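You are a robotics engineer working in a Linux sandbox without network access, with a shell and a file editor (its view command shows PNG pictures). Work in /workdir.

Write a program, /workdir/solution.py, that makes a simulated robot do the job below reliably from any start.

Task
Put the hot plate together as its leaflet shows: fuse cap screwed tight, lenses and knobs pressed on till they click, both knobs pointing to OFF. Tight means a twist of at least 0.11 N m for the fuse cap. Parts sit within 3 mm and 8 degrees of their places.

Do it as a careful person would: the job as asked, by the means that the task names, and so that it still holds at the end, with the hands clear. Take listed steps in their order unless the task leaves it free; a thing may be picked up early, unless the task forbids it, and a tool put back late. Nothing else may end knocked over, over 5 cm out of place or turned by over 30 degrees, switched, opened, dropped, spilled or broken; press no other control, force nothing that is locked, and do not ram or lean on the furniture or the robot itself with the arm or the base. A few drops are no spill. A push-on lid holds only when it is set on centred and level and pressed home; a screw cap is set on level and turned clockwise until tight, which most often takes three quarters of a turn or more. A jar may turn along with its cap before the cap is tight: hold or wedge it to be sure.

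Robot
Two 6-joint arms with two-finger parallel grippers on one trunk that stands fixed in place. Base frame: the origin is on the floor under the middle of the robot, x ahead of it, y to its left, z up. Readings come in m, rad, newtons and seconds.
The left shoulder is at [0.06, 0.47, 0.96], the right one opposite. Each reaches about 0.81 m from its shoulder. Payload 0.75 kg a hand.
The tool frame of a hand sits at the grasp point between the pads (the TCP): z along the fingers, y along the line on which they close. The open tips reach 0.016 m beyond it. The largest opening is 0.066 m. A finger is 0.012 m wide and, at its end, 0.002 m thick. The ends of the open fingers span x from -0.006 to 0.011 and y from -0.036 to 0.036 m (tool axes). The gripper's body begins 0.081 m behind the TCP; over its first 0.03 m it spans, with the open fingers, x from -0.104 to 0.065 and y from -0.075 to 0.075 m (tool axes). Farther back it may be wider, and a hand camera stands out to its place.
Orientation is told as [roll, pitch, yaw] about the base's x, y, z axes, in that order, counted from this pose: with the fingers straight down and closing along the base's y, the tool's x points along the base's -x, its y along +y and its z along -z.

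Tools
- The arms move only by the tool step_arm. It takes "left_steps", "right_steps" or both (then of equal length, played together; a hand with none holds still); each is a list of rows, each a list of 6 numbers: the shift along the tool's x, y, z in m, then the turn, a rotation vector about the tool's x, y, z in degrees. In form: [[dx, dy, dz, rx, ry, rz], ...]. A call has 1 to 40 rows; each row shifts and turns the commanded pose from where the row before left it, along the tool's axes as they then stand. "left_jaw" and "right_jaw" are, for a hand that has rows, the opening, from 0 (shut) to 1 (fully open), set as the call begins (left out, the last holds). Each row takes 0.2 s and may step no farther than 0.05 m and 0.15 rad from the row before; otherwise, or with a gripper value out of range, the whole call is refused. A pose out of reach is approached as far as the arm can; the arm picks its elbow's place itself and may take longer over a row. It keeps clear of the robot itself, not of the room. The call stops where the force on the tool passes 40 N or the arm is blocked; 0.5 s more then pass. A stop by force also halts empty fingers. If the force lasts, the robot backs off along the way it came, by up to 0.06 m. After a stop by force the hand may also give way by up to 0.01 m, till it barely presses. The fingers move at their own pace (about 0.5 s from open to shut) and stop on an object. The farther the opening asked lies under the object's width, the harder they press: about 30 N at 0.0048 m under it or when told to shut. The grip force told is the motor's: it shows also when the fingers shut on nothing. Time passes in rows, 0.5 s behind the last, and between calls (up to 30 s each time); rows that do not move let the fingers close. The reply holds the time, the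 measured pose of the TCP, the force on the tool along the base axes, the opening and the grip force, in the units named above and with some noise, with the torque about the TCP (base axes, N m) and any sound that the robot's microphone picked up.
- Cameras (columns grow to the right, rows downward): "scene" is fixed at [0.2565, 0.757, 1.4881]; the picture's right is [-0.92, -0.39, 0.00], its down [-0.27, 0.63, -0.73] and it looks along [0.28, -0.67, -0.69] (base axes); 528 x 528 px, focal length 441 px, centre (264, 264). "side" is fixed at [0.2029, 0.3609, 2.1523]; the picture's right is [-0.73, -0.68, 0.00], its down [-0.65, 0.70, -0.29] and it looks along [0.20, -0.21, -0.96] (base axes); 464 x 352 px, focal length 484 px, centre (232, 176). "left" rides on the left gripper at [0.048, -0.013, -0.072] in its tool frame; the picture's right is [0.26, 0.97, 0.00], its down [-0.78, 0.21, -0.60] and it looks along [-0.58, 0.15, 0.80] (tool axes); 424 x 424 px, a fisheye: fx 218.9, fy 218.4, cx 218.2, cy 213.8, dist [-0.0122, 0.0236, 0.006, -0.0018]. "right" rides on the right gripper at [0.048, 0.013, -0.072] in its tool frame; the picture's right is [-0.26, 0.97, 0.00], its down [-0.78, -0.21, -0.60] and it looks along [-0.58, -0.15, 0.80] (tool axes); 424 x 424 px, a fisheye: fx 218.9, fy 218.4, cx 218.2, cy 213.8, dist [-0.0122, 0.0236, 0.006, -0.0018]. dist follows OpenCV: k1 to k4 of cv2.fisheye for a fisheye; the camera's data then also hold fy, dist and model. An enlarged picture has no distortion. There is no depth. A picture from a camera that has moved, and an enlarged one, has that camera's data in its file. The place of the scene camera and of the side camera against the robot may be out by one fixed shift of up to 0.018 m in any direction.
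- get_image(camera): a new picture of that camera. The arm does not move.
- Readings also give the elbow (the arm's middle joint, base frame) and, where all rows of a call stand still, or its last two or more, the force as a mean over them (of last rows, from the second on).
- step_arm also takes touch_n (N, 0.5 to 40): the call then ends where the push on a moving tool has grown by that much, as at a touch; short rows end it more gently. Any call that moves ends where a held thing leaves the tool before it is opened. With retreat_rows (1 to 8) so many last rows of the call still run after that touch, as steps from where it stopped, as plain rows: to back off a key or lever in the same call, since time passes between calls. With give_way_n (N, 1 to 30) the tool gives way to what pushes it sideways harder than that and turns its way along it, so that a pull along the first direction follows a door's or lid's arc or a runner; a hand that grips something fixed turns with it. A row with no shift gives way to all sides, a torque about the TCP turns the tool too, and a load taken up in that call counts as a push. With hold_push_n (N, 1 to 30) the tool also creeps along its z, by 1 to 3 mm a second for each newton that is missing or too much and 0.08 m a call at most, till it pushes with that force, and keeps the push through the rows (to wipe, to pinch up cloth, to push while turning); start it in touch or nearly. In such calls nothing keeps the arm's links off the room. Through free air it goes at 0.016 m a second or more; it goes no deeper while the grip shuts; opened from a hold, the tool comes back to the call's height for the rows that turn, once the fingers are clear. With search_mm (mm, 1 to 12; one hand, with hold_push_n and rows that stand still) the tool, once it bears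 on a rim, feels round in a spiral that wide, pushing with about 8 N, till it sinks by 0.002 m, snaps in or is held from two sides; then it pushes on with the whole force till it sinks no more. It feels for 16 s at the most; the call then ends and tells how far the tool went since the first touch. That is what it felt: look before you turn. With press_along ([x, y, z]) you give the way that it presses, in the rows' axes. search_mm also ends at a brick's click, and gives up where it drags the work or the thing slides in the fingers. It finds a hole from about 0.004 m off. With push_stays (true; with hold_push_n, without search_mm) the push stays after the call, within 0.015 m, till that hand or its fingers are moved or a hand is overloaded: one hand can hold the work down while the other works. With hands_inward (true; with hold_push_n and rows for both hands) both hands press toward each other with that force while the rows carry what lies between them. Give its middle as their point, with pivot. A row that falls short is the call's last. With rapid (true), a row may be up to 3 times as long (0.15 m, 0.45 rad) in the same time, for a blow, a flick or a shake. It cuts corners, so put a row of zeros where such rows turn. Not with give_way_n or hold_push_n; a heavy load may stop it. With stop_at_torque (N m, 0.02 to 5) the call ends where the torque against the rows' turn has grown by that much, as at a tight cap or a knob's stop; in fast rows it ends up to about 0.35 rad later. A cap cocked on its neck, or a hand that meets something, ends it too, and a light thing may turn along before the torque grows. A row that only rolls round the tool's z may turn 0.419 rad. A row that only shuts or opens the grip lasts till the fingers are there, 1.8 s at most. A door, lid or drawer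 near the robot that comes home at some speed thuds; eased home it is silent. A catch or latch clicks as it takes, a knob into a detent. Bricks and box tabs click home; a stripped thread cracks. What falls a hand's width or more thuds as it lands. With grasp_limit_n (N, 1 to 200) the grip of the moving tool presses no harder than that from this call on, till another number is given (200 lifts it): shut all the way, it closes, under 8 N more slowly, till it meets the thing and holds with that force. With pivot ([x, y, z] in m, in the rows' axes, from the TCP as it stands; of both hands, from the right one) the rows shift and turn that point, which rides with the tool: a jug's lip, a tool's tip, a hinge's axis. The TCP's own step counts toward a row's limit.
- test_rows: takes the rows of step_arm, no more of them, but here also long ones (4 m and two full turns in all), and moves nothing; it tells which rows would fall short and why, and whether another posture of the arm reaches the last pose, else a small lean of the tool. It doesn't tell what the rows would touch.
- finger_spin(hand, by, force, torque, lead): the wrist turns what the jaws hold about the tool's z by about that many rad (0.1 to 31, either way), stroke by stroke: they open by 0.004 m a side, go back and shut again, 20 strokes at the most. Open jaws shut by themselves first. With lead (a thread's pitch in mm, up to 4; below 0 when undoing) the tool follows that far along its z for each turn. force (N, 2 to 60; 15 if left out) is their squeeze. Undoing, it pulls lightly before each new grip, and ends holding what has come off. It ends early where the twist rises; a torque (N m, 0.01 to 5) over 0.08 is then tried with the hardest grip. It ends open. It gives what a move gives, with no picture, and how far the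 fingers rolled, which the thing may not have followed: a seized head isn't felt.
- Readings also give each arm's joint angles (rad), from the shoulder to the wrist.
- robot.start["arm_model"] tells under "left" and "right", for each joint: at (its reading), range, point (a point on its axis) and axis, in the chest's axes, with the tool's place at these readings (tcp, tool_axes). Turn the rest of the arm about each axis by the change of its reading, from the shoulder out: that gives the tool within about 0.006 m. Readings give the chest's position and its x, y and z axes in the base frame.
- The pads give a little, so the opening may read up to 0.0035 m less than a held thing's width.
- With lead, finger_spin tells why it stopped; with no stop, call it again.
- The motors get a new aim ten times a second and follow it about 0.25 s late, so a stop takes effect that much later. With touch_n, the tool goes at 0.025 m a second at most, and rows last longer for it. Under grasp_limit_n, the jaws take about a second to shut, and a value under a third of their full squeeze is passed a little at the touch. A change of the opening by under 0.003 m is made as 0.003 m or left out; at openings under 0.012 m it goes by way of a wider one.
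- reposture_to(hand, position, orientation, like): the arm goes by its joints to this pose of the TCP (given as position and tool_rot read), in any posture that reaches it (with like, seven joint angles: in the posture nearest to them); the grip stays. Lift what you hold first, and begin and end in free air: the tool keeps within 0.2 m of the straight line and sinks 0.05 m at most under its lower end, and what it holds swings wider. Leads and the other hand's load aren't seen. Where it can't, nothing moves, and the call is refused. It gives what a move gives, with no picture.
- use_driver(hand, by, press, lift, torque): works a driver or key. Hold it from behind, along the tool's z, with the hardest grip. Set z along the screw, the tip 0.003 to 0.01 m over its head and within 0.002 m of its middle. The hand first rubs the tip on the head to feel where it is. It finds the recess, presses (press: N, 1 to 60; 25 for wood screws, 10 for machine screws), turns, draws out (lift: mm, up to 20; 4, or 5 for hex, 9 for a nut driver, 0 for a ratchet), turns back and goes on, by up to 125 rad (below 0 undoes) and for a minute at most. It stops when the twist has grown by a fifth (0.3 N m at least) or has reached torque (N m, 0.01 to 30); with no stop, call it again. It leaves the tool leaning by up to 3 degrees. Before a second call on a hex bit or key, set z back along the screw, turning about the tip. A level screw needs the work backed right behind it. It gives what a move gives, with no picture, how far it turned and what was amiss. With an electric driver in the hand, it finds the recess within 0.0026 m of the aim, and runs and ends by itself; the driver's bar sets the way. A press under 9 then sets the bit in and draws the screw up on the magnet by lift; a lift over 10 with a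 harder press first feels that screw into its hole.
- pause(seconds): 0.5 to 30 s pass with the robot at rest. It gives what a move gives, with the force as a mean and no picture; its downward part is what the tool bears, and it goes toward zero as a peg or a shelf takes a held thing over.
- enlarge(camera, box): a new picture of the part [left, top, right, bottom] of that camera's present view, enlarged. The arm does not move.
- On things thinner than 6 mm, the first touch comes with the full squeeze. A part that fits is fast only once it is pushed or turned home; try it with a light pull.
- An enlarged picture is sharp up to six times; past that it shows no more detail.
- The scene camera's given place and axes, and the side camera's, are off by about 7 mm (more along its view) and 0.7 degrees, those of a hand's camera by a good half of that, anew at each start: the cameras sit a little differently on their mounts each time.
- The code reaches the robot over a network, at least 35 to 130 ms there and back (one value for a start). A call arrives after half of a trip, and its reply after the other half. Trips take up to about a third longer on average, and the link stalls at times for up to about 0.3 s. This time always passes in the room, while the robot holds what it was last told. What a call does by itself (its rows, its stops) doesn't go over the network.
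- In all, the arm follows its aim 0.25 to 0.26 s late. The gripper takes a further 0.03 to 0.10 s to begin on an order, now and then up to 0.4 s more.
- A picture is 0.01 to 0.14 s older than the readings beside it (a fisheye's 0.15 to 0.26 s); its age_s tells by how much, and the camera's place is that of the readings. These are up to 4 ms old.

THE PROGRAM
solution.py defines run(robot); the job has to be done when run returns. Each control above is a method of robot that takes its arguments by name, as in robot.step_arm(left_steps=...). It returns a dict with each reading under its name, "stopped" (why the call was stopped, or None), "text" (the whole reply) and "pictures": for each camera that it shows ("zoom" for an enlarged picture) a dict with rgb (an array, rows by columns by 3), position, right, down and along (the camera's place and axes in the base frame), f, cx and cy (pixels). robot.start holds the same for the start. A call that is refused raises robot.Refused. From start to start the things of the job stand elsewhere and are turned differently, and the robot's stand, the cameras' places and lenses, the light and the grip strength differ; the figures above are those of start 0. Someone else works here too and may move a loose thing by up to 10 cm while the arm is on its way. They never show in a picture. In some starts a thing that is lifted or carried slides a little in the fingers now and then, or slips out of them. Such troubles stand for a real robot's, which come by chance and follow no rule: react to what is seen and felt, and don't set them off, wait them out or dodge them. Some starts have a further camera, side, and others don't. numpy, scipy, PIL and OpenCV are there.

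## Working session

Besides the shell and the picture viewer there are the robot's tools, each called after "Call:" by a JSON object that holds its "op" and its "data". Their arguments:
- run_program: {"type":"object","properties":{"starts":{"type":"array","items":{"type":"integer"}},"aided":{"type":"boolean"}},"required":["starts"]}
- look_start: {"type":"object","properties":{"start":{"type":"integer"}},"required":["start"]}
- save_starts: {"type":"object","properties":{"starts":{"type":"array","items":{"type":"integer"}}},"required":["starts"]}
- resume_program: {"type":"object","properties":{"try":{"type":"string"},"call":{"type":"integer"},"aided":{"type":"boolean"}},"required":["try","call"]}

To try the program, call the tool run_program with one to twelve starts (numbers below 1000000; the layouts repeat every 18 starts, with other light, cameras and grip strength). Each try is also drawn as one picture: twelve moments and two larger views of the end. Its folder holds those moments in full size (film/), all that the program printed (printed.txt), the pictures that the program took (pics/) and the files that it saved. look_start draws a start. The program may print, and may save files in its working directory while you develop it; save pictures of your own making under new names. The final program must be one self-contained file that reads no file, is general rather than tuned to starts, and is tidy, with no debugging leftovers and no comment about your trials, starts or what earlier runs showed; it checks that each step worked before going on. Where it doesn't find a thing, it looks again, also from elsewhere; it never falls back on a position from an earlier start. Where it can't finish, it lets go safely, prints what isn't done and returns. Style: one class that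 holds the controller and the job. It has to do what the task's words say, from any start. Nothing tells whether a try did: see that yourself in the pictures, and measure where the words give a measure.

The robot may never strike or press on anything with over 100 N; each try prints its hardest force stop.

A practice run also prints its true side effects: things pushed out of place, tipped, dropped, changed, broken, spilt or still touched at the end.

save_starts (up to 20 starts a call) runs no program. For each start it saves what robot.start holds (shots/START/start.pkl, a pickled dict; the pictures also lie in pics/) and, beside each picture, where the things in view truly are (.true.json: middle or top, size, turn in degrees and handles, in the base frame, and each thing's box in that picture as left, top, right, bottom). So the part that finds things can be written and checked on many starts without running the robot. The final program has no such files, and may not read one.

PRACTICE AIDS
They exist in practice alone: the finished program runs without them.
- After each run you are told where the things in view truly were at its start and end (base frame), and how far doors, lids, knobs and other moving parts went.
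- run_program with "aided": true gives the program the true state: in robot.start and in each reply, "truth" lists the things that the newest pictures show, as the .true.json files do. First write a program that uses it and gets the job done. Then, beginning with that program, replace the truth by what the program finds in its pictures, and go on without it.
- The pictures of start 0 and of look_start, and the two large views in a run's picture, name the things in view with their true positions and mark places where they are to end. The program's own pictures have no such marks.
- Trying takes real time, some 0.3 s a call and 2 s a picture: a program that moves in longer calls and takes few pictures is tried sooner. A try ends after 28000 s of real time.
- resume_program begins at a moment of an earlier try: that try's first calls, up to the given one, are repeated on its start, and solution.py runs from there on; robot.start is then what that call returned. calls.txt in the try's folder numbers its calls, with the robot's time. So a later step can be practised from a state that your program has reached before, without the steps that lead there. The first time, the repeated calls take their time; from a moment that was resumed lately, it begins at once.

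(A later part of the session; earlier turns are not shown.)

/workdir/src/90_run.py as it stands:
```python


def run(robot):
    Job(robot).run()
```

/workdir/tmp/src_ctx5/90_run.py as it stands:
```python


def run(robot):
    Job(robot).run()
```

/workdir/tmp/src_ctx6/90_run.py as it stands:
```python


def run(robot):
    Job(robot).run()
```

View /workdir/runs/025_start53/film.png

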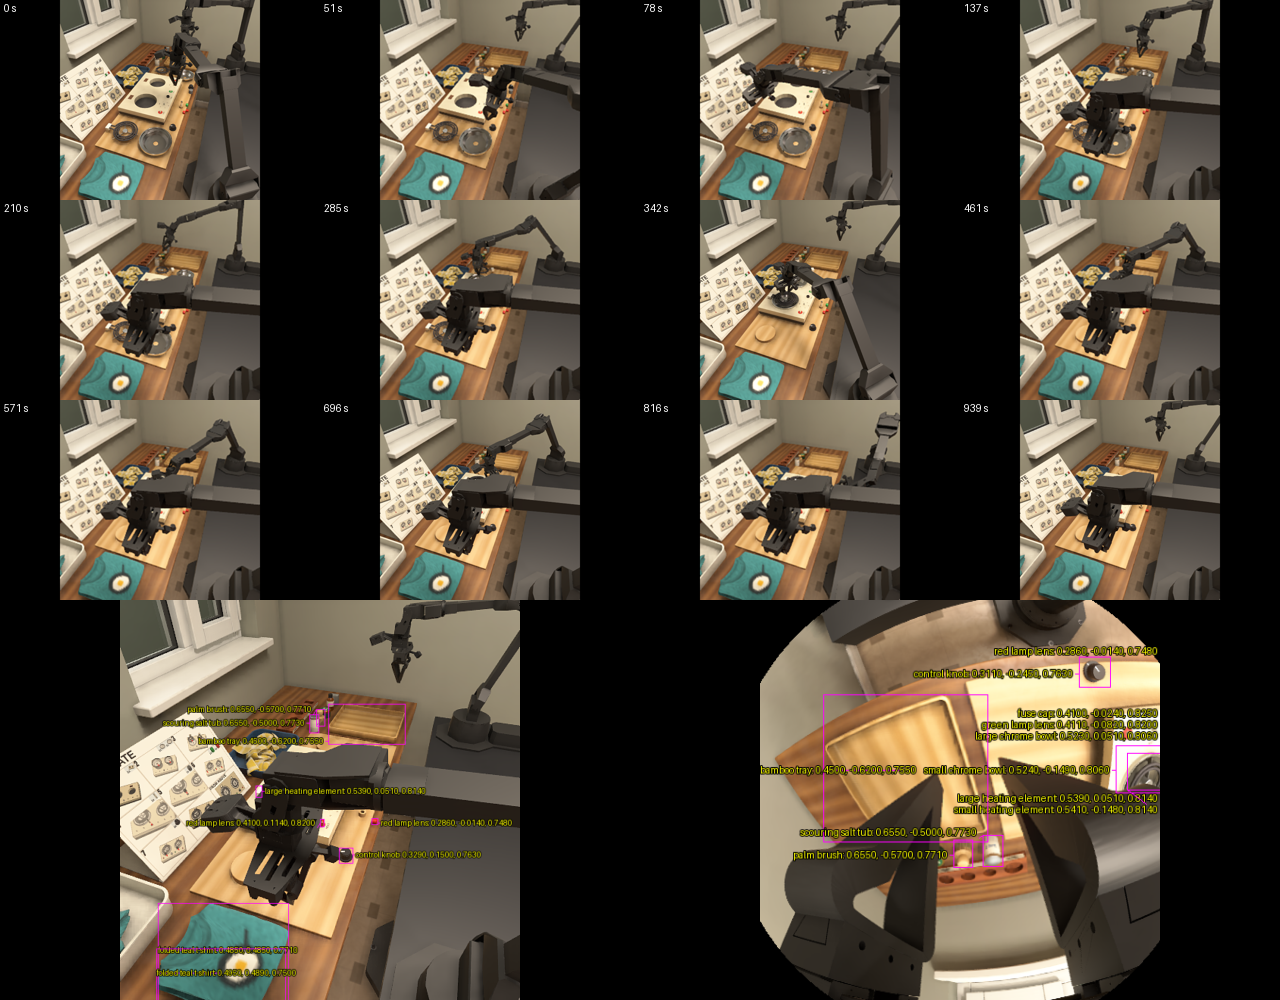

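```bash
cd /workdir && ls && wc -l src/* && cat build.sh
```

```text
__pycache__
b.py
ba0.py
ba1.py
build.sh
dev.py
dev_names.py
e0.py
e1.py
e10.py
e11.py
e12.py
e13.py
e2.py
e3.py
e4.py
e5.py
e6.py
e7.py
e8.py
e9.py
edit.py
err0.py
exp_base.py
exp_common.py
exp_lib.py
fing.py
fit0.py
full.py
k.py
k2.py
kin0.py
lib.py
logs.py
meas.py
meas2.py
meas3.py
meas4.py
mont.py
o.sh
p1.py
p2.py
p3.py
pics
plateshow.py
plot.py
runs
shots
show.py
solution.py
src
start0
t1.py
t10.py
t11.py
t12.py
t13.py
t14.py
t15.py
t16.py
t17.py
t18.py
t19.py
t2.py
t20.py
t21.py
t22.py
t23.py
t24.py
t25.py
t26.py
t27.py
t28.py
t3.py
t4.py
t5.py
t6.py
t7.py
t8.py
t9.py
tmp
vis0.py
   55 src/00_head.py
   96 src/10_geom.py
  205 src/15_shapes.py
  284 src/20_vision.py
  356 src/30_robot.py
  168 src/35_find.py
  135 src/40_plan.py
  339 src/50_handle.py
   90 src/60_job.py
    4 src/90_run.py
 1732 total
#!/bin/bash
cd /workdir; cat src/[0-8]*.py > lib.py
if [ -z "$1" ]; then cat lib.py src/90_run.py > solution.py; else cat lib.py dev.py $1 > solution.py; fi
python3 -m py_compile solution.py
```

```bash
cd /workdir && cat src/00_head.py src/10_geom.py src/15_shapes.py
```

```text
"""Assembles the hot plate: bowls, heating elements, fuse, fuse cap, lamp lenses, knobs.

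The hand cameras measure the hot plate in every picture; a Kalman filter turns that into
the arms' true poses. Parts are found by colour and followed by fitting their outlines.
Lengths are in metres, angles in radians, and a pose is a 4 x 4 matrix in the base frame.
"""
from types import SimpleNamespace as Record

import cv2
import numpy as np
from scipy.linalg import block_diag
from scipy.spatial.transform import Rotation

MM, DEG = 1e-3, np.pi / 180
X, Y, Z = np.eye(3)

# The arms.
HANDS = {'left': 1, 'right': -1}
JOINTS = [0, 1, 3, 4, 5, 6]
PLAY = np.array([3., 22., 7., 3., 4., 4.]) * 1e-3       # dead band of each joint
FINE = np.array([.6, 1.2, 1.5, 3, 1.5, 5]) * 1e-3       # a joint is not corrected by less
STIFFNESS = np.array([50., 265., 300., 12., 45., 10.])  # N m per rad
LEAST_BEND = .25                                        # a straighter elbow cannot be steered
FULL_OPENING = 66 * MM
TIP = np.array([4.5, 0, 16]) * MM                       # between the fingers' ends, in the tool's frame
# Sections of a finger along the tool's z: z, least x, greatest x, thickness.
FINGER = np.array([[16, -.5, 9.5, 2], [-15, -11, 16, 16], [-40, -17, 20, 32], [-70, -17, 22, 36]]) * MM
# Straight edges of a fingertip: start, end, outward direction.
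FINGER_EDGES = np.array([[(9.4, 0, 16), (-.4, 0, 16), (0, -1, 1)], [(-.4, 0, 16), (-7.45, 2, -4), (-1, -1, 0)],
                         [(9.45, 2.1, 16), (13.5, 11.05, -4), (1, 1, 1)]]) * MM

# The hot plate and its parts board, from the middle of the plate's top; x runs to the back.
PLATE_HALF = np.array([135., 200.]) * MM
BOARD, TABLE = -60 * MM, -72 * MM
BOARD_MIDDLE, BOARD_HALF = np.array([-36., 0]) * MM, np.array([180., 420.]) * MM
TABLE_FRONT = -245 * MM
WELLS = {'large': (12 * MM, 96 * MM, 65 * MM), 'small': (12 * MM, -104 * MM, 53 * MM)}
STANDS = {'large': (30 * MM, 315 * MM), 'small': (30 * MM, -315 * MM)}
FUSE_RING = (-184 * MM, 20 * MM)
ROW = -100 * MM
LAMPS = (('red lens', 160 * MM), ('green lens', -36 * MM), ('red lens', -168 * MM))
SHAFTS = (96 * MM, -104 * MM)
FUSE_HOLDER = 22 * MM
TIGHT = .12                                     # N m over what the cap takes while it runs free
LEAST_TURN, MOST_TURN = 600 * DEG, 1600 * DEG   # of the fingers on the cap
# The leaflet's steps: the part, its seat, and how far over that it begins to go in.
STEPS = ([(size + ' bowl', (x, y, -22 * MM), 22 * MM) for size, (x, y, _) in WELLS.items()]
         + [(size + ' element', (x, y, -16 * MM), 16 * MM) for size, (x, y, _) in WELLS.items()]
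         + [('fuse', (ROW, FUSE_HOLDER, -28 * MM), 36 * MM), ('fuse cap', (ROW, FUSE_HOLDER, 4 * MM), 16 * MM)]
         + [(name, (ROW, y, 0), 10 * MM) for name, y in LAMPS] + [('knob', (ROW, y, 0), 12 * MM) for y in SHAFTS])
# Where the left hand looks from (the right one opposite): x, y, z, heading and tilt in degrees.
VANTAGES = ((-.11, .14, .22, -25, 15), (-.2, .1, .13, 5, 15), (-.2, .3, .16, 0, 15), (-.06, .3, .16, -20, 25),
            (.04, .31, .16, -20, 30), (-.1, .16, .12, -80, 20), (-.06, .05, .15, -35, 25), (-.14, .42, .15, 10, 15),
            (-.15, .2, .1, -30, 10), (-.16, 0, .1, -50, 15))
MAP_CORNER, MAP_CELL, MAP_SIZE = np.array([-.45, -.7]), 2 * MM, (450, 700)

def unit(v):
    return v / (np.linalg.norm(v, axis=-1, keepdims=True) + 1e-12)


def pose(position=(0, 0, 0), turn=(0, 0, 0)):
    """A pose from a position and a rotation vector or matrix."""
    T = np.eye(4)
    turn = np.array(turn, float)
    T[:3, :3] = turn if turn.ndim == 2 else cv2.Rodrigues(turn)[0]
    T[:3, 3] = position
    return T


def inverse(T):
    return pose(-T[:3, :3].T @ T[:3, 3], T[:3, :3].T)


def carry(T, points):
    return np.asarray(points) @ T[:3, :3].T + T[:3, 3]


def carry_edges(T, edges):
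    return carry(T, edges[0]), edges[1] @ T[:3, :3].T, edges[2] @ T[:3, :3].T


def nudge(T, step):
    """T shifted by step[:3] and turned about its own origin by step[3:], in outer axes."""
    return pose(T[:3, 3] + step[:3], cv2.Rodrigues(np.array(step[3:], float))[0] @ T[:3, :3])


def gap(T, start):
    """The step that nudges start onto T."""
    return np.r_[T[:3, 3] - start[:3, 3], Rotation.from_matrix(T[:3, :3] @ start[:3, :3].T).as_rotvec()]


def sensitivity(function, values):
    """The Jacobian of a pose that is a function of values."""
    here = function(values)
    return np.array([gap(function(values + 1e-6 * e), here) for e in np.eye(len(values))]).T / 1e-6


def raised(T, height):
    return pose(height * Z) @ T


def leaning(position, heading, tilt):
    """A tool pose whose fingers lean from straight down by tilt toward heading."""
    return pose(position, heading * Z) @ pose(turn=(np.pi - tilt) * Y)


def wrap(angle):
    return (angle + np.pi) % (2 * np.pi) - np.pi


def ring(radius, z=0., n=24, centre=(0, 0)):
    """Points of a level circle and their outward directions."""
    a = np.arange(n) * 2 * np.pi / n
    out = np.c_[np.cos(a), np.sin(a), 0 * a]
    return radius * out + [*centre, z], out


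def rectangle(centre, half, spacing, z=0.):
    """Points of a level rectangle and their outward directions."""
    points, out = [], []
    for across, along, a, b in ((X, Y, *half), (Y, X, *half[::-1])):
        for side in (-1, 1):
            for t in np.linspace(2 * MM - b, b - 2 * MM, int(2 * b / spacing)):
                points.append(np.array([*centre, z]) + side * a * across + t * along)
                out.append(side * across)
    return np.array(points), np.array(out)


def arm_forward(arm, q):
    s = arm.sense
    upper, fore = q[1] + arm.crank, q[1] + q[2]
    T = pose(arm.shoulder, s * q[0] * Z)
    T = T @ pose(arm.links[0] * (np.sin(upper) * X + np.cos(upper) * Z), fore * Y)
    T = T @ pose(arm.links[1] * Z, s * q[3] * Z) @ pose(turn=q[4] * Y)
    return T @ pose(arm.links[2] * Z, s * q[5] * Z)


def arm_inverse(arm, T):
    """Joint angles for one tool pose or many; one out of reach is approached as far as can be."""
    a, b, c = arm.links
    w = T[..., :3, 3] - c * T[..., :3, 2] - arm.shoulder
    swing, level = np.arctan2(w[..., 1], w[..., 0]), np.hypot(w[..., 0], w[..., 1])
    bend = np.arccos(np.clip((level ** 2 + w[..., 2] ** 2 - a * a - b * b) / (2 * a * b), -1, np.cos(LEAST_BEND)))
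    upper = np.arctan2(level, w[..., 2]) - np.arctan2(b * np.sin(bend), a + b * np.cos(bend))
    fore = Rotation.from_euler('ZY', np.stack([swing, upper + bend], -1)).as_matrix()
    R = np.swapaxes(fore, -1, -2) @ T[..., :3, :3]
    s = arm.sense
    return np.stack([s * swing, upper - arm.crank, bend + arm.crank,
                     s * np.arctan2(R[..., 1, 2], R[..., 0, 2]), np.arccos(np.clip(R[..., 2, 2], -1, 1)),
                     s * np.arctan2(R[..., 2, 1], -R[..., 2, 0])], -1)



def make_shape(kind, profile, rims, grips, tilts, **more):
    """A part's model, in mm about its own z: its half section and the circles that show as edges.

    Each of grips is (offset along the closing line, height, depth between the fingers,
    share of a leaning fingertip's dip by which it is raised, cost).
    """
    profile = np.array(profile, float)
    solid = np.zeros((int(profile[:, 0].max() * 10) + 12, int(profile[:, 1].max() * 10) + 12), np.uint8)
    cv2.fillPoly(solid, [np.round(profile[:, ::-1] * 10).astype(np.int32) + [4, 0]], 1)
    headings = np.arange(0, 360, 10) * DEG
    grasps = [[[leaning((height + share * 5 * abs(np.sin(tilt * DEG))) * MM * Z, heading, tilt * DEG)
                @ pose(np.array([0, offset, depth]) * MM - TIP) for heading in headings]
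               for tilt in tilts] for offset, height, depth, share, _ in grips]
    radius, height = profile.max(0) * MM
    hull = np.vstack([ring(r, z, 16)[0] for r, z in cv2.convexHull(profile.astype(np.float32))[:, 0] * MM])
    return Record(**{**dict(kind=kind, profile=profile * MM, rims=np.array(rims) * MM, radius=radius, height=height,
                            solid=cv2.erode(solid, np.ones((5, 5), np.uint8)), grasps=np.array(grasps), hull=hull,
                            blocks=[hull], middle=height / 2 * Z, keyed=False, size=None, colour='grey', look=kind,
                            large=radius > 30 * MM, unease=np.array(grips)[:, 4, None, None]), **more})


def bowl_shape(size):
    r = WELLS[size][2] / MM + 12
    wall = np.stack([ring(radius * MM, 32 * MM)[0] for radius in (r - 4, r)], 1)
    blocks = [ring(r * MM, 24 * MM)[0], *np.concatenate([wall, np.roll(wall, 1, 0)], 1)]
    return make_shape('bowl', [(12, 0), (r - 25, 0), (r - 13.5, 22), (r, 22), (r, 31), (r - 1, 32), (r - 3, 32),
                               (r - 4, 24), (r - 15.4, 24), (r - 25.9, 2), (12, 2)],
                      [(r, 31), (r - 15.4, 24), (r - 25.9, 2), (12, 2)],
                      [(r - 1.8, 28, 3, 1, 0), (1.8 - r, 28, 3, 1, 0)], range(-30, 46, 5),
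                      width=4 * MM, size=size, blocks=blocks, look='disc')


def element_shape(size):
    r = WELLS[size][2] / MM + 12
    hull = np.vstack([ring(r - 8, 18, 16)[0], ring(r - 8, 34, 16)[0],
                      [(r + x, y, z) for x in (7.5, 27.5) for y in (-17, 17) for z in (19, 34)],
                      [(r + 18, y, 2) for y in (-11, 11)]]) * MM
    turns, pitch = {'large': (3, 10 * MM), 'small': (2, 9 * MM)}[size]
    return make_shape('element', [(0, 18), (r, 18), (r, 34), (0, 34)], [], [(0, 30, 3, 1, 0)], range(-30, 46, 5),
                      width=25 * MM, size=size, keyed=True, hull=hull, blocks=[hull], turns=turns, pitch=pitch,
                      look='disc', middle=np.array([15, 0, 28]) * MM, pins=np.array([r + 18, 0, 2]) * MM)


def make_shapes():
    any_tilt = range(-180, 180, 5)
    lens = make_shape('lens', [(0, 11), (4.5, 11), (4.5, .8), (5.35, 0), (8, 0), (8, 13.5), (6, 14.65), (3, 15.65), (0, 16)],
                      [(8, 13.5), (8, 0), (5.35, 0), (4.5, .8)], [(0, 8.5, 3, 0, 0), (0, 11, 2, 0, .4)],
                      any_tilt, width=16 * MM)
    fuse = make_shape('fuse', [(0, 0), (4.1, 0), (5, 1), (5, 8), (4.7, 8), (4.7, 40), (5, 40), (5, 47), (4.1, 48), (0, 48)],
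                      [(5, 1), (5, 47)], [(0, 42, 1.5, 0, 0)], any_tilt, width=9.5 * MM)
    cap = make_shape('cap', [(0, 20), (9.5, 20), (9.5, 0), (13.45, 0), (13.45, 24), (12.5, 25), (0, 25)],
                     [(13.45, 0), (13.45, 24), (10, 0)], [(0, 15, 6, 0, 0)], any_tilt, width=26.5 * MM, look='knob')
    knob = make_shape('knob', [(0, 0), (19, 0), (19, 4), (14.1, 4), (14.1, 19.5), (12.6, 22), (0, 22)],
                      [(19, 0), (19, 4), (14.1, 4.1), (14.1, 19.5), (12.6, 22)], [(0, 13, 4, 0, 0)], any_tilt,
                      width=27.5 * MM, keyed=True)
    return {**{size + ' bowl': bowl_shape(size) for size in WELLS},
            **{size + ' element': element_shape(size) for size in WELLS},
            **{colour + ' lens': Record(**{**vars(lens), 'colour': colour, 'look': colour}) for colour in ('red', 'green')},
            'fuse': fuse, 'fuse cap': cap, 'knob': knob}


def turned_edges(shape, eye):
    """The edges of a round part that are seen from eye."""
    pieces = []
    for r, z in shape.rims:
        points, out = ring(r, z, int(np.clip(r / MM * 4, 20, 64)))
        pieces.append((points, np.cross(out, Z), out))
    for (r0, z0), (r1, z1) in zip(shape.profile, shape.profile[1:]):
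        cosine = (r0 + (r1 - r0) * (eye[2] - z0) / max(z1 - z0, 1e-9)) / np.hypot(eye[0], eye[1])
        if z1 - z0 > 3 * MM and abs(cosine) < 1 and shape.kind != 'bowl':
            t = np.linspace(.1, .9, int((z1 - z0) / (1.5 * MM)))[:, None]
            for angle in np.arctan2(eye[1], eye[0]) + np.array([-1, 1]) * np.arccos(cosine):
                out = np.array([np.cos(angle), np.sin(angle), 0])
                low, high = r0 * out + z0 * Z, r1 * out + z1 * Z
                pieces.append((low + t * (high - low), unit(high - low) + 0 * t, out + 0 * t))
    points, along, out = (np.vstack(column) for column in zip(*pieces))
    steps = np.geomspace(.4 * MM, 2 * shape.radius + shape.height, 48)
    probes = (points[:, None] + unit(eye - points)[:, None] * steps[:, None]) / (.1 * MM)
    r = np.clip(np.hypot(probes[..., 0], probes[..., 1]).astype(int), 0, shape.solid.shape[0] - 1)
    z = np.clip(np.round(probes[..., 2]).astype(int) + 4, 0, shape.solid.shape[1] - 1)
    seen = ~shape.solid[r, z].any(1)
    return points[seen], along[seen], out[seen]


def element_edges(shape, eye):
    """The edges of a heating element's coil, hub, plug and spokes that are seen from eye."""
    angle = np.linspace(.1, shape.turns * 2 * np.pi - .5, 30 * shape.turns)
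    out = np.c_[np.cos(angle), np.sin(angle), 0 * angle]
    coil, along = out * (34.1 * MM + shape.pitch * angle[:, None] / (2 * np.pi)) + 30.7 * MM * Z, np.cross(Z, out)
    side = unit(np.cross(along, eye - coil))
    side *= np.sign(np.sum(side * out, 1))[:, None]
    apart = np.sum(side * out, 1) * shape.pitch > 7.4 * MM
    pieces = []
    for sign, free in ((1, angle > angle[-1] - 2 * np.pi), (-1, angle < 2 * np.pi)):
        pieces.append([column[apart | free] for column in (coil + sign * 3.45 * MM * side, along, side)])
    for points, out in (ring(11.5 * MM, 34 * MM),
                        rectangle((shape.radius + 17.6 * MM, 0), (10 * MM, 16.9 * MM), 3 * MM, 33.8 * MM)):
        pieces.append((points, np.cross(out, Z), out))
    for spoke in -ring(1, 0, 3)[1]:
        across = np.cross(Z, spoke) * np.sign(np.cross(Z, spoke) @ eye)
        r = np.r_[np.array([17, 20, 23, 26]) * MM, shape.radius - np.array([7.5, 9]) * MM][:, None]
        for offset in (26 * MM * Z - MM * across, 18 * MM * Z + MM * across):
            pieces.append((r * spoke + offset, spoke + 0 * r, across + 0 * r))
    return [np.vstack(column) for column in zip(*pieces)]


def element_marks(shape, eye):
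    """The straight edges of a heating element's spokes, leads and plug that are seen from eye."""
    r, eye, lines = shape.radius / MM, eye / MM, []
    for spoke in -ring(1, 0, 3)[1]:
        across = np.cross(Z, spoke) * np.sign(np.cross(Z, spoke) @ eye)
        lines += [(15 * spoke + offset, spoke, r - 22) for offset in (26 * Z - across, 26 * Z + across, 18 * Z + across)]
    for side in (-1, 1):
        lead = np.array([r - 2, 9.5 * side, 30.7])
        lines += [(lead + k * unit(np.cross(X, eye - lead)), X, 8) for k in (-3.45, 3.45)]
        lines += [(np.array([r + 12, 16.9 * side, 33.8]), X, 10), (np.array([r + 7.6, 16.9 * side, 24]), Z, 9)]
    points, along = np.swapaxes([(start + t * way, way) for start, way, length in lines
                                 for t in np.arange(0, length, 1.5)], 0, 1)
    sight = unit(eye - points)
    crossing = (points + sight * (30.7 - points[:, 2:]) / sight[:, 2:]) * [1, 1, 0]
    rounds = np.arctan2(crossing[:, 1], crossing[:, 0]) / (2 * np.pi) % 1 + np.arange(shape.turns)[:, None]
    apart = abs(np.linalg.norm(crossing, axis=1) - 34.1 - shape.pitch / MM * rounds).min(0)
    apart *= sight[:, 2] / np.hypot(sight[:, 2], np.sum(sight * unit(crossing), 1))
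    seen = (apart > 4.2) & (np.linalg.norm(crossing, axis=1) > 15) | (points[:, 0] > r - 3)
    return points[seen] * MM, along[seen], np.cross(along, sight)[seen]


def part_edges(shape, T, view):
    edges = element_edges if shape.kind == 'element' else turned_edges
    return carry_edges(T, edges(shape, carry(inverse(T), view.T[:3, 3])))


def tool_points(opening):
    """Points on the fingers and on the underside of the gripper's body, in the tool's frame."""
    fingers = []
    for z in np.r_[16:-45:-4, -55, -70] * MM:
        low, high, thick = (np.interp(-z, -FINGER[:, 0], column) for column in FINGER.T[1:])
        room = np.clip(-.15 * z, 0, 3 * MM)
        low, high, thick = low - room, high + room, thick + room
        fingers += [(x, side * (opening / 2 + y), z) for side in (-1, 1)
                    for x, y in ((low, 0), (high, 0), (low, thick), (high, thick), ((low + high) / 2, thick))]
    body = [(x, y, z) for x in np.linspace(-104, 65, 8) for y in np.linspace(-75, 75, 7) for z in (-81,)]
    body += [(x, y, -111) for x in (-104, 65) for y in np.linspace(-75, 75, 7)]
    body += [(x, y, -66) for x in (35, 62) for y in (-30, 0, 30)]
    return np.array(fingers), np.array(body) * MM


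def cells(points):
    """Rows and columns of the height map under points of the plate's frame."""
    index = np.round((points[..., :2] - MAP_CORNER) / MAP_CELL).astype(int)
    return np.clip(index[..., 0], 0, MAP_SIZE[0] - 1), np.clip(index[..., 1], 0, MAP_SIZE[1] - 1)


def paint(levels, points):
    """Raises the height map under the hull of the points to their top."""
    rows, columns = cells(points)
    mask = cv2.fillConvexPoly(np.zeros(MAP_SIZE, np.uint8), cv2.convexHull(np.c_[columns, rows].astype(np.int32)), 1)
    levels[mask > 0] = np.maximum(levels[mask > 0], points[:, 2].max())


def fixed_levels(bench):
    """The height map of the table, the parts board and the bare hot plate; bench is the furniture's pose."""
    levels = np.full(MAP_SIZE, -.15, np.float32)
    corners = np.array([(-1, -1), (-1, 1), (1, 1), (1, -1)])
    furniture = [np.c_[corners * [.34, .65] + [TABLE_FRONT + .34, 0], [TABLE] * 4],
                 np.c_[BOARD_MIDDLE + corners * BOARD_HALF, [BOARD] * 4], ring(11 * MM, BOARD + 14 * MM, centre=FUSE_RING)[0]]
    furniture += [ring(WELLS[size][2] - 7 * MM, BOARD + 21 * MM, centre=at)[0] for size, at in STANDS.items()]
    for outline in furniture:
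        paint(levels, carry(bench, outline))
    paint(levels, np.c_[corners * PLATE_HALF, [0] * 4])
    pegs = [(4, 10, y) for _, y in LAMPS] + [(3, 12, y) for y in SHAFTS] + [(9, 8, FUSE_HOLDER)]
    for radius, top, y in pegs:
        paint(levels, ring(radius * MM, top * MM, centre=(ROW, y))[0])
    return levels


def attitudes(shape):
    """The ways in which a part may stand or lie about, as turns; the likeliest come first."""
    def tipped(tilt, count):
        return [pose(turn=tilt * DEG * axis) for axis in ring(1, 0, count)[1]]

    if shape.kind == 'bowl':
        return [tipped(0, 1), tipped(15, 4)]
    if shape.kind == 'element':
        yaws = [pose(turn=yaw * Z) for yaw in np.arange(0, 360, 30) * DEG]
        return [yaws, [tip @ yaw for tip in tipped(20, 6) for yaw in yaws]]
    return [tipped(0, 1) + tipped(180, 1) + tipped(30, 4) + tipped(90, 8)]


def at_rest(shape, T, eye, floor_under):
    """The pose near T, slid along the line of sight, in which a part rests flat, or None."""
    axis, middle = T[:3, 2], carry(T, shape.middle)
    flat = max((Z, -Z, unit(axis * [1, 1, 0])), key=lambda way: way @ axis)
    T = pose(middle, unit(np.cross(axis, flat)) * np.arccos(min(flat @ axis, 1))) @ pose(turn=T[:3, :3]) @ pose(-shape.middle)
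    foot = shape.radius if abs(flat[2]) < .5 else shape.height / 2
    sight = (middle - eye) / (middle - eye)[2]
    if shape.kind == 'element':
        slides = [sight * (BOARD - T[2, 3])]
    else:
        slides = [sight * (level + foot - middle[2]) for level in (0, BOARD, TABLE)
                  if level == floor_under(middle + sight * (level + foot - middle[2]))]
    slide = min(slides, key=np.linalg.norm, default=Z)
    return pose(slide) @ T if flat @ axis > np.cos(24 * DEG) and abs(slide[2]) < 15 * MM else None
```

```bash
cd /workdir && cat src/20_vision.py
```

```text
def make_view(picture):
    """A picture with its lens data and the camera's pose as read."""
    axes = Rotation.from_matrix(np.array([picture['right'], picture['down'], picture['along']]).T)
    return Record(rgb=cv2.GaussianBlur(picture['rgb'].astype(np.float32), (0, 0), .6),
                  T=pose(picture['position'], axes.as_matrix()), dist=picture.get('dist'),
                  f=np.array([picture['f'], picture.get('fy', picture['f'])]),
                  c=np.array([picture['cx'], picture['cy']]) - .5, hidden=None, tints={})


def to_pixels(view, q):
    """Pixels of points that are given in the camera's own frame."""
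    if view.dist is None:
        return q[..., :2] / np.maximum(q[..., 2:], 1e-4) * view.f + view.c
    r = np.hypot(q[..., 0], q[..., 1]) + 1e-12
    t = np.minimum(np.arctan2(r, q[..., 2]), 1.5)
    return q[..., :2] * (t * np.polyval([*view.dist[::-1], 1], t * t) / r)[..., None] * view.f + view.c


def project(view, points):
    return to_pixels(view, carry(inverse(view.T), points))


def rays(view, pixels):
    m = (np.asarray(pixels, float) - view.c) / view.f
    d = np.linalg.norm(m, axis=-1, keepdims=True) + 1e-12
    t = np.arctan(d)
    if view.dist is not None:
        t = d
        for _ in range(8):
            t = d / np.polyval([*view.dist[::-1], 1], t * t)
    return np.concatenate([m / d * np.sin(t), np.cos(t)], -1) @ view.T[:3, :3].T


def on_level(view, pixels, z):
    r = rays(view, pixels)
    return view.T[:3, 3] + r * (z - view.T[2, 3]) / np.minimum(r[..., 2:], -1e-3)


def sample(image, pixels, border=np.nan):
    p = np.clip(pixels, -1e4, 1e4).astype(np.float32)
    if p.ndim == 2:
        return sample(image, p[:, None], border)[:, 0]
    return cv2.remap(image, p[..., 0], p[..., 1], cv2.INTER_LINEAR, borderValue=(border,) * 3)


def paleness(rgb):
    return .5 * np.minimum(rgb[..., 0], rgb[..., 1]) + .5 * rgb[..., 2]


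def normals(view, points, along, toward):
    """Pixels of edge points and the edges' normals in the picture, on the side of toward."""
    at = project(view, points)
    t = unit(project(view, points + 1e-4 * along) - at)
    n = np.c_[-t[:, 1], t[:, 0]]
    side = np.sum(n * (project(view, points + 1e-4 * toward) - at), 1)
    return at, n * np.where(side < 0, -1, 1)[:, None]


def seek_edges(view, image, at, n, reach, least, signed=True):
    """Offsets along n from each pixel to a clear edge within reach, or nan.

    With signed, the image has to rise along n; else any change of colour counts.
    """
    reach = np.broadcast_to(reach, len(at))[:, None]
    s = np.arange(-np.ceil(reach.max()) - 1.5, np.ceil(reach.max()) + 1.6, .5)
    where = at[:, None] + s[:, None] * n[:, None]
    profile = sample(image, where)
    if view.hidden is not None:
        profile[sample(view.hidden, where, 1.) > 0] = np.nan
    rise = profile[:, 2:] - profile[:, :-2]
    if not signed:
        rise = np.linalg.norm(rise, axis=-1)
    before, here, after, s = rise[:, :-2], rise[:, 1:-1], rise[:, 2:], s[2:-2]
    peak = (here >= before) & (here >= after) & (here > least) & (abs(s) <= reach)
    merit = np.where(peak, np.minimum(here, 4 * least + .1 * here) * np.exp(-.7 * (s / reach) ** 2), 0)
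    pick = np.arange(len(at)), merit.argmax(1)
    a, b, c = before[pick], here[pick], after[pick]
    return np.where(merit[pick] > 0, s[pick[1]] + .25 * (a - c) / (a - 2 * b + c - 1e-6), np.nan)


def slopes(view, points, n, origin):
    """How far each edge moves along n in the picture for a nudge of its body about origin."""
    at = project(view, points)
    g = np.stack([np.sum((project(view, points + 1e-5 * e) - at) * n, 1) for e in (X, Y, Z)], 1) / 1e-5
    return np.c_[g, np.cross(points - origin, g)]


def edge_strength(view, image, blur, where, n, signed):
    """How clearly, from -1 to 1, an edge runs across n at each of a grid of pixels; nan where hidden."""
    image = cv2.GaussianBlur(image, (0, 0), blur).reshape(*image.shape[:2], -1)
    down, right = np.gradient(image * 5 * blur * np.where(view.hidden > 0, np.nan, 1)[..., None], axis=(0, 1))
    right, down = (sample(g.astype(np.float32), where).reshape(*where.shape[:2], -1) for g in (right, down))
    nx, ny = n[..., :1], n[..., 1:]
    across, along = nx * right + ny * down, np.linalg.norm(nx * down - ny * right, axis=-1)
    rise = (across[..., 0] if signed else np.linalg.norm(across, axis=-1)) - along
    return rise / (abs(rise) + 25)


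def best_shift(view, image, at, n, reach, signed):
    """The shift in the picture, within reach, that lays an outline best on edges."""
    blur = max(1., reach / 20)
    steps = np.arange(-int(reach / blur), int(reach / blur) + 1) * blur
    shifts = np.stack(np.meshgrid(steps, steps), -1).reshape(-1, 2)
    strength = edge_strength(view, image, blur, at[:, None] + shifts, n[:, None], signed)
    merit = np.nan_to_num(np.maximum(strength, 0), nan=.15).mean(0)
    return shifts[np.argmax(merit * (1 - .25 * np.sum(shifts ** 2, 1) / reach ** 2))]


def fit_outline(view, image, outline, start, prior, step=(0,) * 6, signed=True, coarse=False, least=4, finest=2.):
    """Fits a body's pose to the edges in a picture.

    outline(T) gives edge points, the edges' directions and their bright or outer sides.
    The pose is held to start by the covariance prior; the search begins a step away from it.
    A seventh unknown is the number of pixels by which glare shifts all edges.
    """
    spread = block_diag(prior, .5 ** 2 if signed else .15 ** 2)
    step, stiffness = np.r_[step, 0.], np.linalg.inv(spread)
    for count in range(12):
        T = nudge(start, step[:6])
        points, along, toward = outline(T)
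        at, n = normals(view, points, along, toward)
        at, slope = at + (step[6] - .18 * signed) * n, np.c_[slopes(view, points, n, T[:3, 3]), np.ones(len(at))]
        seen = sample(view.hidden, at, 1.) == 0
        doubt = 2.5 * np.sqrt(np.einsum('ij,jk,ik->i', slope, spread, slope))
        reach = np.clip(doubt, finest, 14 * view.f[0] / 220)
        found = np.full(len(at), np.nan)
        if coarse and count == 0:
            found = n @ best_shift(view, image, at, n, np.clip(np.percentile(doubt, 75), 4, 150), signed)
        elif seen.any():
            found[seen] = seek_edges(view, image, at[seen], n[seen], reach[seen], least, signed)
        use = np.isfinite(found)
        J, miss, scale = slope[use], found[use], np.maximum(reach[use] / 5, .175 * finest)
        change = np.zeros(7)
        for _ in range(5):
            weight = 1 / (scale ** 2 + (miss - J @ change) ** 2) / 6
            information = J.T @ (J * weight[:, None])
            change = np.linalg.solve(information + stiffness, J.T @ (weight * miss) - stiffness @ step)
        step = step + change
        spread = (.1 if coarse and count == 0 else .4) * spread + np.linalg.inv(information + stiffness)
        if count and reach.max(initial=0, where=seen) <= finest and abs(J @ change).max(initial=0) < .15:
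            break
    agree = int(np.sum(abs(miss - J @ change) < .35 * finest))
    information = information[:6, :6] - np.outer(*[information[6, :6]] * 2) / (information + stiffness)[6, 6]
    return Record(T=nudge(start, step[:6]), agree=agree, seen=int(seen.sum()), share=agree / max(seen.sum(), 30),
                  information=information, step=step[:6],
                  measured=step[:6] + np.linalg.lstsq(information, (stiffness @ step)[:6], rcond=1e-10)[0])


def finger_edges(hand, opening):
    """Edge points of the fingertips as the hand's camera sees them, in the tool's frame."""
    edges = []
    for side in (-1, 1):
        far = (side > 0) == (hand == 'left')
        for start, end, out in FINGER_EDGES[:2 + far]:
            for t in np.linspace(.1, .9, 14):
                point = start + t * (end - start) + opening / 2 * Y
                edges.append(np.array([point, unit(end - start), unit(out)]) * [1, side, 1])
    return np.swapaxes(edges, 0, 1)


def plate_edges(covered=()):
    """Edge points of the hot plate's top, with directions toward the cream paint."""
    points, out = rectangle((0, 0), PLATE_HALF, 6 * MM)
    pieces = [(points, -out)] + [ring(12 * MM, 0, 28, (ROW, y)) for _, y in LAMPS]
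    for size, (x, y, r) in WELLS.items():
        if size + ' bowl' not in covered:
            pieces.append(ring(r, 0, 56, (x, y)))
        if size + ' element' not in covered:
            pieces.append(rectangle((x + r + 30.3 * MM, y), (11 * MM, 20 * MM), 5 * MM))
    points, toward = (np.vstack(column) for column in zip(*pieces))
    return points, np.cross(toward, Z), toward


def plate_marks():
    """The hulls of what is dark or coloured on the bare hot plate."""
    marks = [ring(r + 2 * MM, centre=(x, y))[0] for x, y, r in WELLS.values()]
    marks += [rectangle((x + r + 30 * MM, y), (14 * MM, 23 * MM), 5 * MM)[0] for x, y, r in WELLS.values()]
    return marks + [np.vstack([ring(14 * MM, z, centre=(ROW, y))[0] for z in (0, 8 * MM)])
                    for y in (FUSE_HOLDER, *(y for _, y in LAMPS))]


def plate_guesses(view, places):
    """The poses of the hot plate that suit a picture best, at the given heights."""
    cell, half = 5 * MM, 52
    x, y = np.meshgrid(np.arange(.1, 1.1, cell), np.arange(-.65, .65, cell), indexing='ij')
    points, _, toward = plate_edges()
    guesses = []
    for z in places:
        pixels = project(view, np.stack([x, y, 0 * x + z], -1))
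        flat = sample(np.where(view.hidden > 0, np.nan, paleness(view.rgb)).astype(np.float32), pixels)
        grad = cv2.GaussianBlur(np.nan_to_num(np.stack(np.gradient(flat), -1)), (0, 0), 1.3)
        grad /= np.linalg.norm(grad, axis=-1, keepdims=True) + 4
        for yaw in np.arange(-30, 31, 5) * DEG:
            R = pose(turn=yaw * Z)
            stamp = np.zeros((2 * half + 1, 2 * half + 1, 2), np.float32)
            i, j = np.round(carry(R, points)[:, :2] / cell).astype(int).T + half
            stamp[i, j] = carry(R, toward)[:, :2]
            _, score, _, (j, i) = cv2.minMaxLoc(cv2.matchTemplate(grad, stamp, cv2.TM_CCORR))
            guesses.append((score, [x[i + half, 0], y[0, j + half], z, yaw]))
    return [np.array(g) for _, g in sorted(guesses, key=lambda g: -g[0])[:8]]



def cover(mask, view, points):
    """Marks the pixels that the hull of the points hides."""
    pixels = np.clip(project(view, points), -3000, 3000)
    cv2.fillConvexPoly(mask, cv2.convexHull(np.round(pixels).astype(np.int32)), 1)
    return mask


def spread_of(T, frame, shifts, turns):
    """The covariance of T from its spreads along and about the axes of frame, in mm and degrees."""
    R = np.kron(np.eye(2), frame[:3, :3])
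    R[:3, 3:] = np.cross(frame[:3, :3].T, T[:3, 3] - frame[:3, 3]).T
    return R @ np.diag(np.r_[np.ones(3) * shifts * MM, np.ones(3) * turns * DEG] ** 2) @ R.T


def pointer_angle(view, T):
    """The angle about a knob's axis from its x to its white line, or None."""
    if unit(view.T[:3, 3] - T[:3, 3]) @ T[:3, 2] < .25:
        return None
    angle = np.arange(360) * DEG
    r = np.arange(5, 10.6, .5)[:, None, None] * MM
    pixels = project(view, carry(T, r * np.c_[np.cos(angle), np.sin(angle), 0 * angle] + 22 * MM * Z))
    light = sample(np.where(view.hidden > 0, np.nan, view.rgb.mean(2)).astype(np.float32), pixels)
    ridge = np.nan_to_num(light - np.maximum(np.roll(light, 18, 1), np.roll(light, -18, 1))).mean(0)
    near = ridge.argmax() + np.arange(-14, 15)
    weight = np.maximum(ridge[near % 360] - ridge.max() / 2, 0)
    return wrap(weight @ near / weight.sum() * DEG) if ridge.max() > 15 else None


def element_angle(view, shape, T):
    """The small angle about an element's axis by which its spokes, leads and plug are off T."""
    marks, angles = element_marks(shape, carry(inverse(T), view.T[:3, 3])), np.arange(-14, 14.1, .25)
    turned = [carry_edges(T @ pose(turn=angle * DEG * Z), marks) for angle in angles]
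    at, n = (column.reshape(len(angles), -1, 2) for column in normals(view, *map(np.vstack, zip(*turned))))
    merit = np.nansum(edge_strength(view, view.rgb, .5, at, n, False), 1)
    return angles[np.argmax(merit - .05 * angles ** 2)] * DEG


def warmth(rgb):
    return (rgb[..., 0] - rgb[..., 2]) / (rgb[..., 0] + 15)


def tint(rgb, colour, wood):
    """How surely, from 0 to 1, pixels are red, green or grey; wood is the parts board's warmth."""
    r, g, b = np.moveaxis(rgb, -1, 0)
    if colour == 'red':
        return np.clip(((r - g - 2 * np.maximum(g - b, 0)) / (r + 20) - .15) / .25, 0, 1)
    if colour == 'green':
        return np.clip(((g - np.maximum(r, b)) / (g + 20) - .05) / .12, 0, 1)
    return np.clip(np.minimum((.8 - warmth(rgb) / wood) / .25, 3.5 - 10 * (g - r) / (g + 15)), 0, 1)


def spots(marked, backed, shape):
    """The cells of a tint map at which a part may be, the likeliest first.

    Where backed is true, wood shows if no part is there.
    """
    def mean(values, inner, outer, otherwise):
        reach = int(outer / MAP_CELL) + 1
        r = np.hypot(*np.mgrid[-reach:reach + 1, -reach:reach + 1]) * MAP_CELL
        kernel = ((r >= inner) & (r <= outer)).astype(np.float32)
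        return cv2.filter2D(np.nan_to_num(values, nan=otherwise).astype(np.float32), -1, kernel / kernel.sum())

    r = shape.radius - 10 * MM * (shape.kind == 'element')
    merit = (mean(marked, .5 * r * (shape.kind == 'element'), .9 * r, 0)
             - .8 * mean(np.where(backed, marked, np.nan), r + 5 * MM, 1.2 * r + 14 * MM, .3))
    peaks = merit >= cv2.dilate(merit, np.ones((2 * int(r / MAP_CELL) + 5,) * 2))
    peaks &= (merit > (.25 if shape.large else .38)) & (mean(backed * 1., 0, r, 0) > .15)
    return np.argwhere(peaks)[np.argsort(-merit[peaks])]


def colour_agreement(view, shape, T, wood):
    """How much more a part's outline holds of its colour than a band around it, up to 1."""
    marked = view.tints.get(shape.colour)
    if marked is None:
        marked = view.tints[shape.colour] = tint(view.rgb, shape.colour, wood)
    rim = np.vstack([ring(r, z)[0] for r, z in shape.profile])
    inside, around = (cover(np.zeros(marked.shape, np.uint8), view, carry(T, shape.middle + k * (rim - shape.middle))) > 0
                      for k in (1, 1.3))
    inside, around = (marked[mask & (view.hidden == 0)] for mask in (inside, around & ~inside))
    return inside.sum() / max(inside.size, 1) - .5 * around.sum() / max(around.size, 1)
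```

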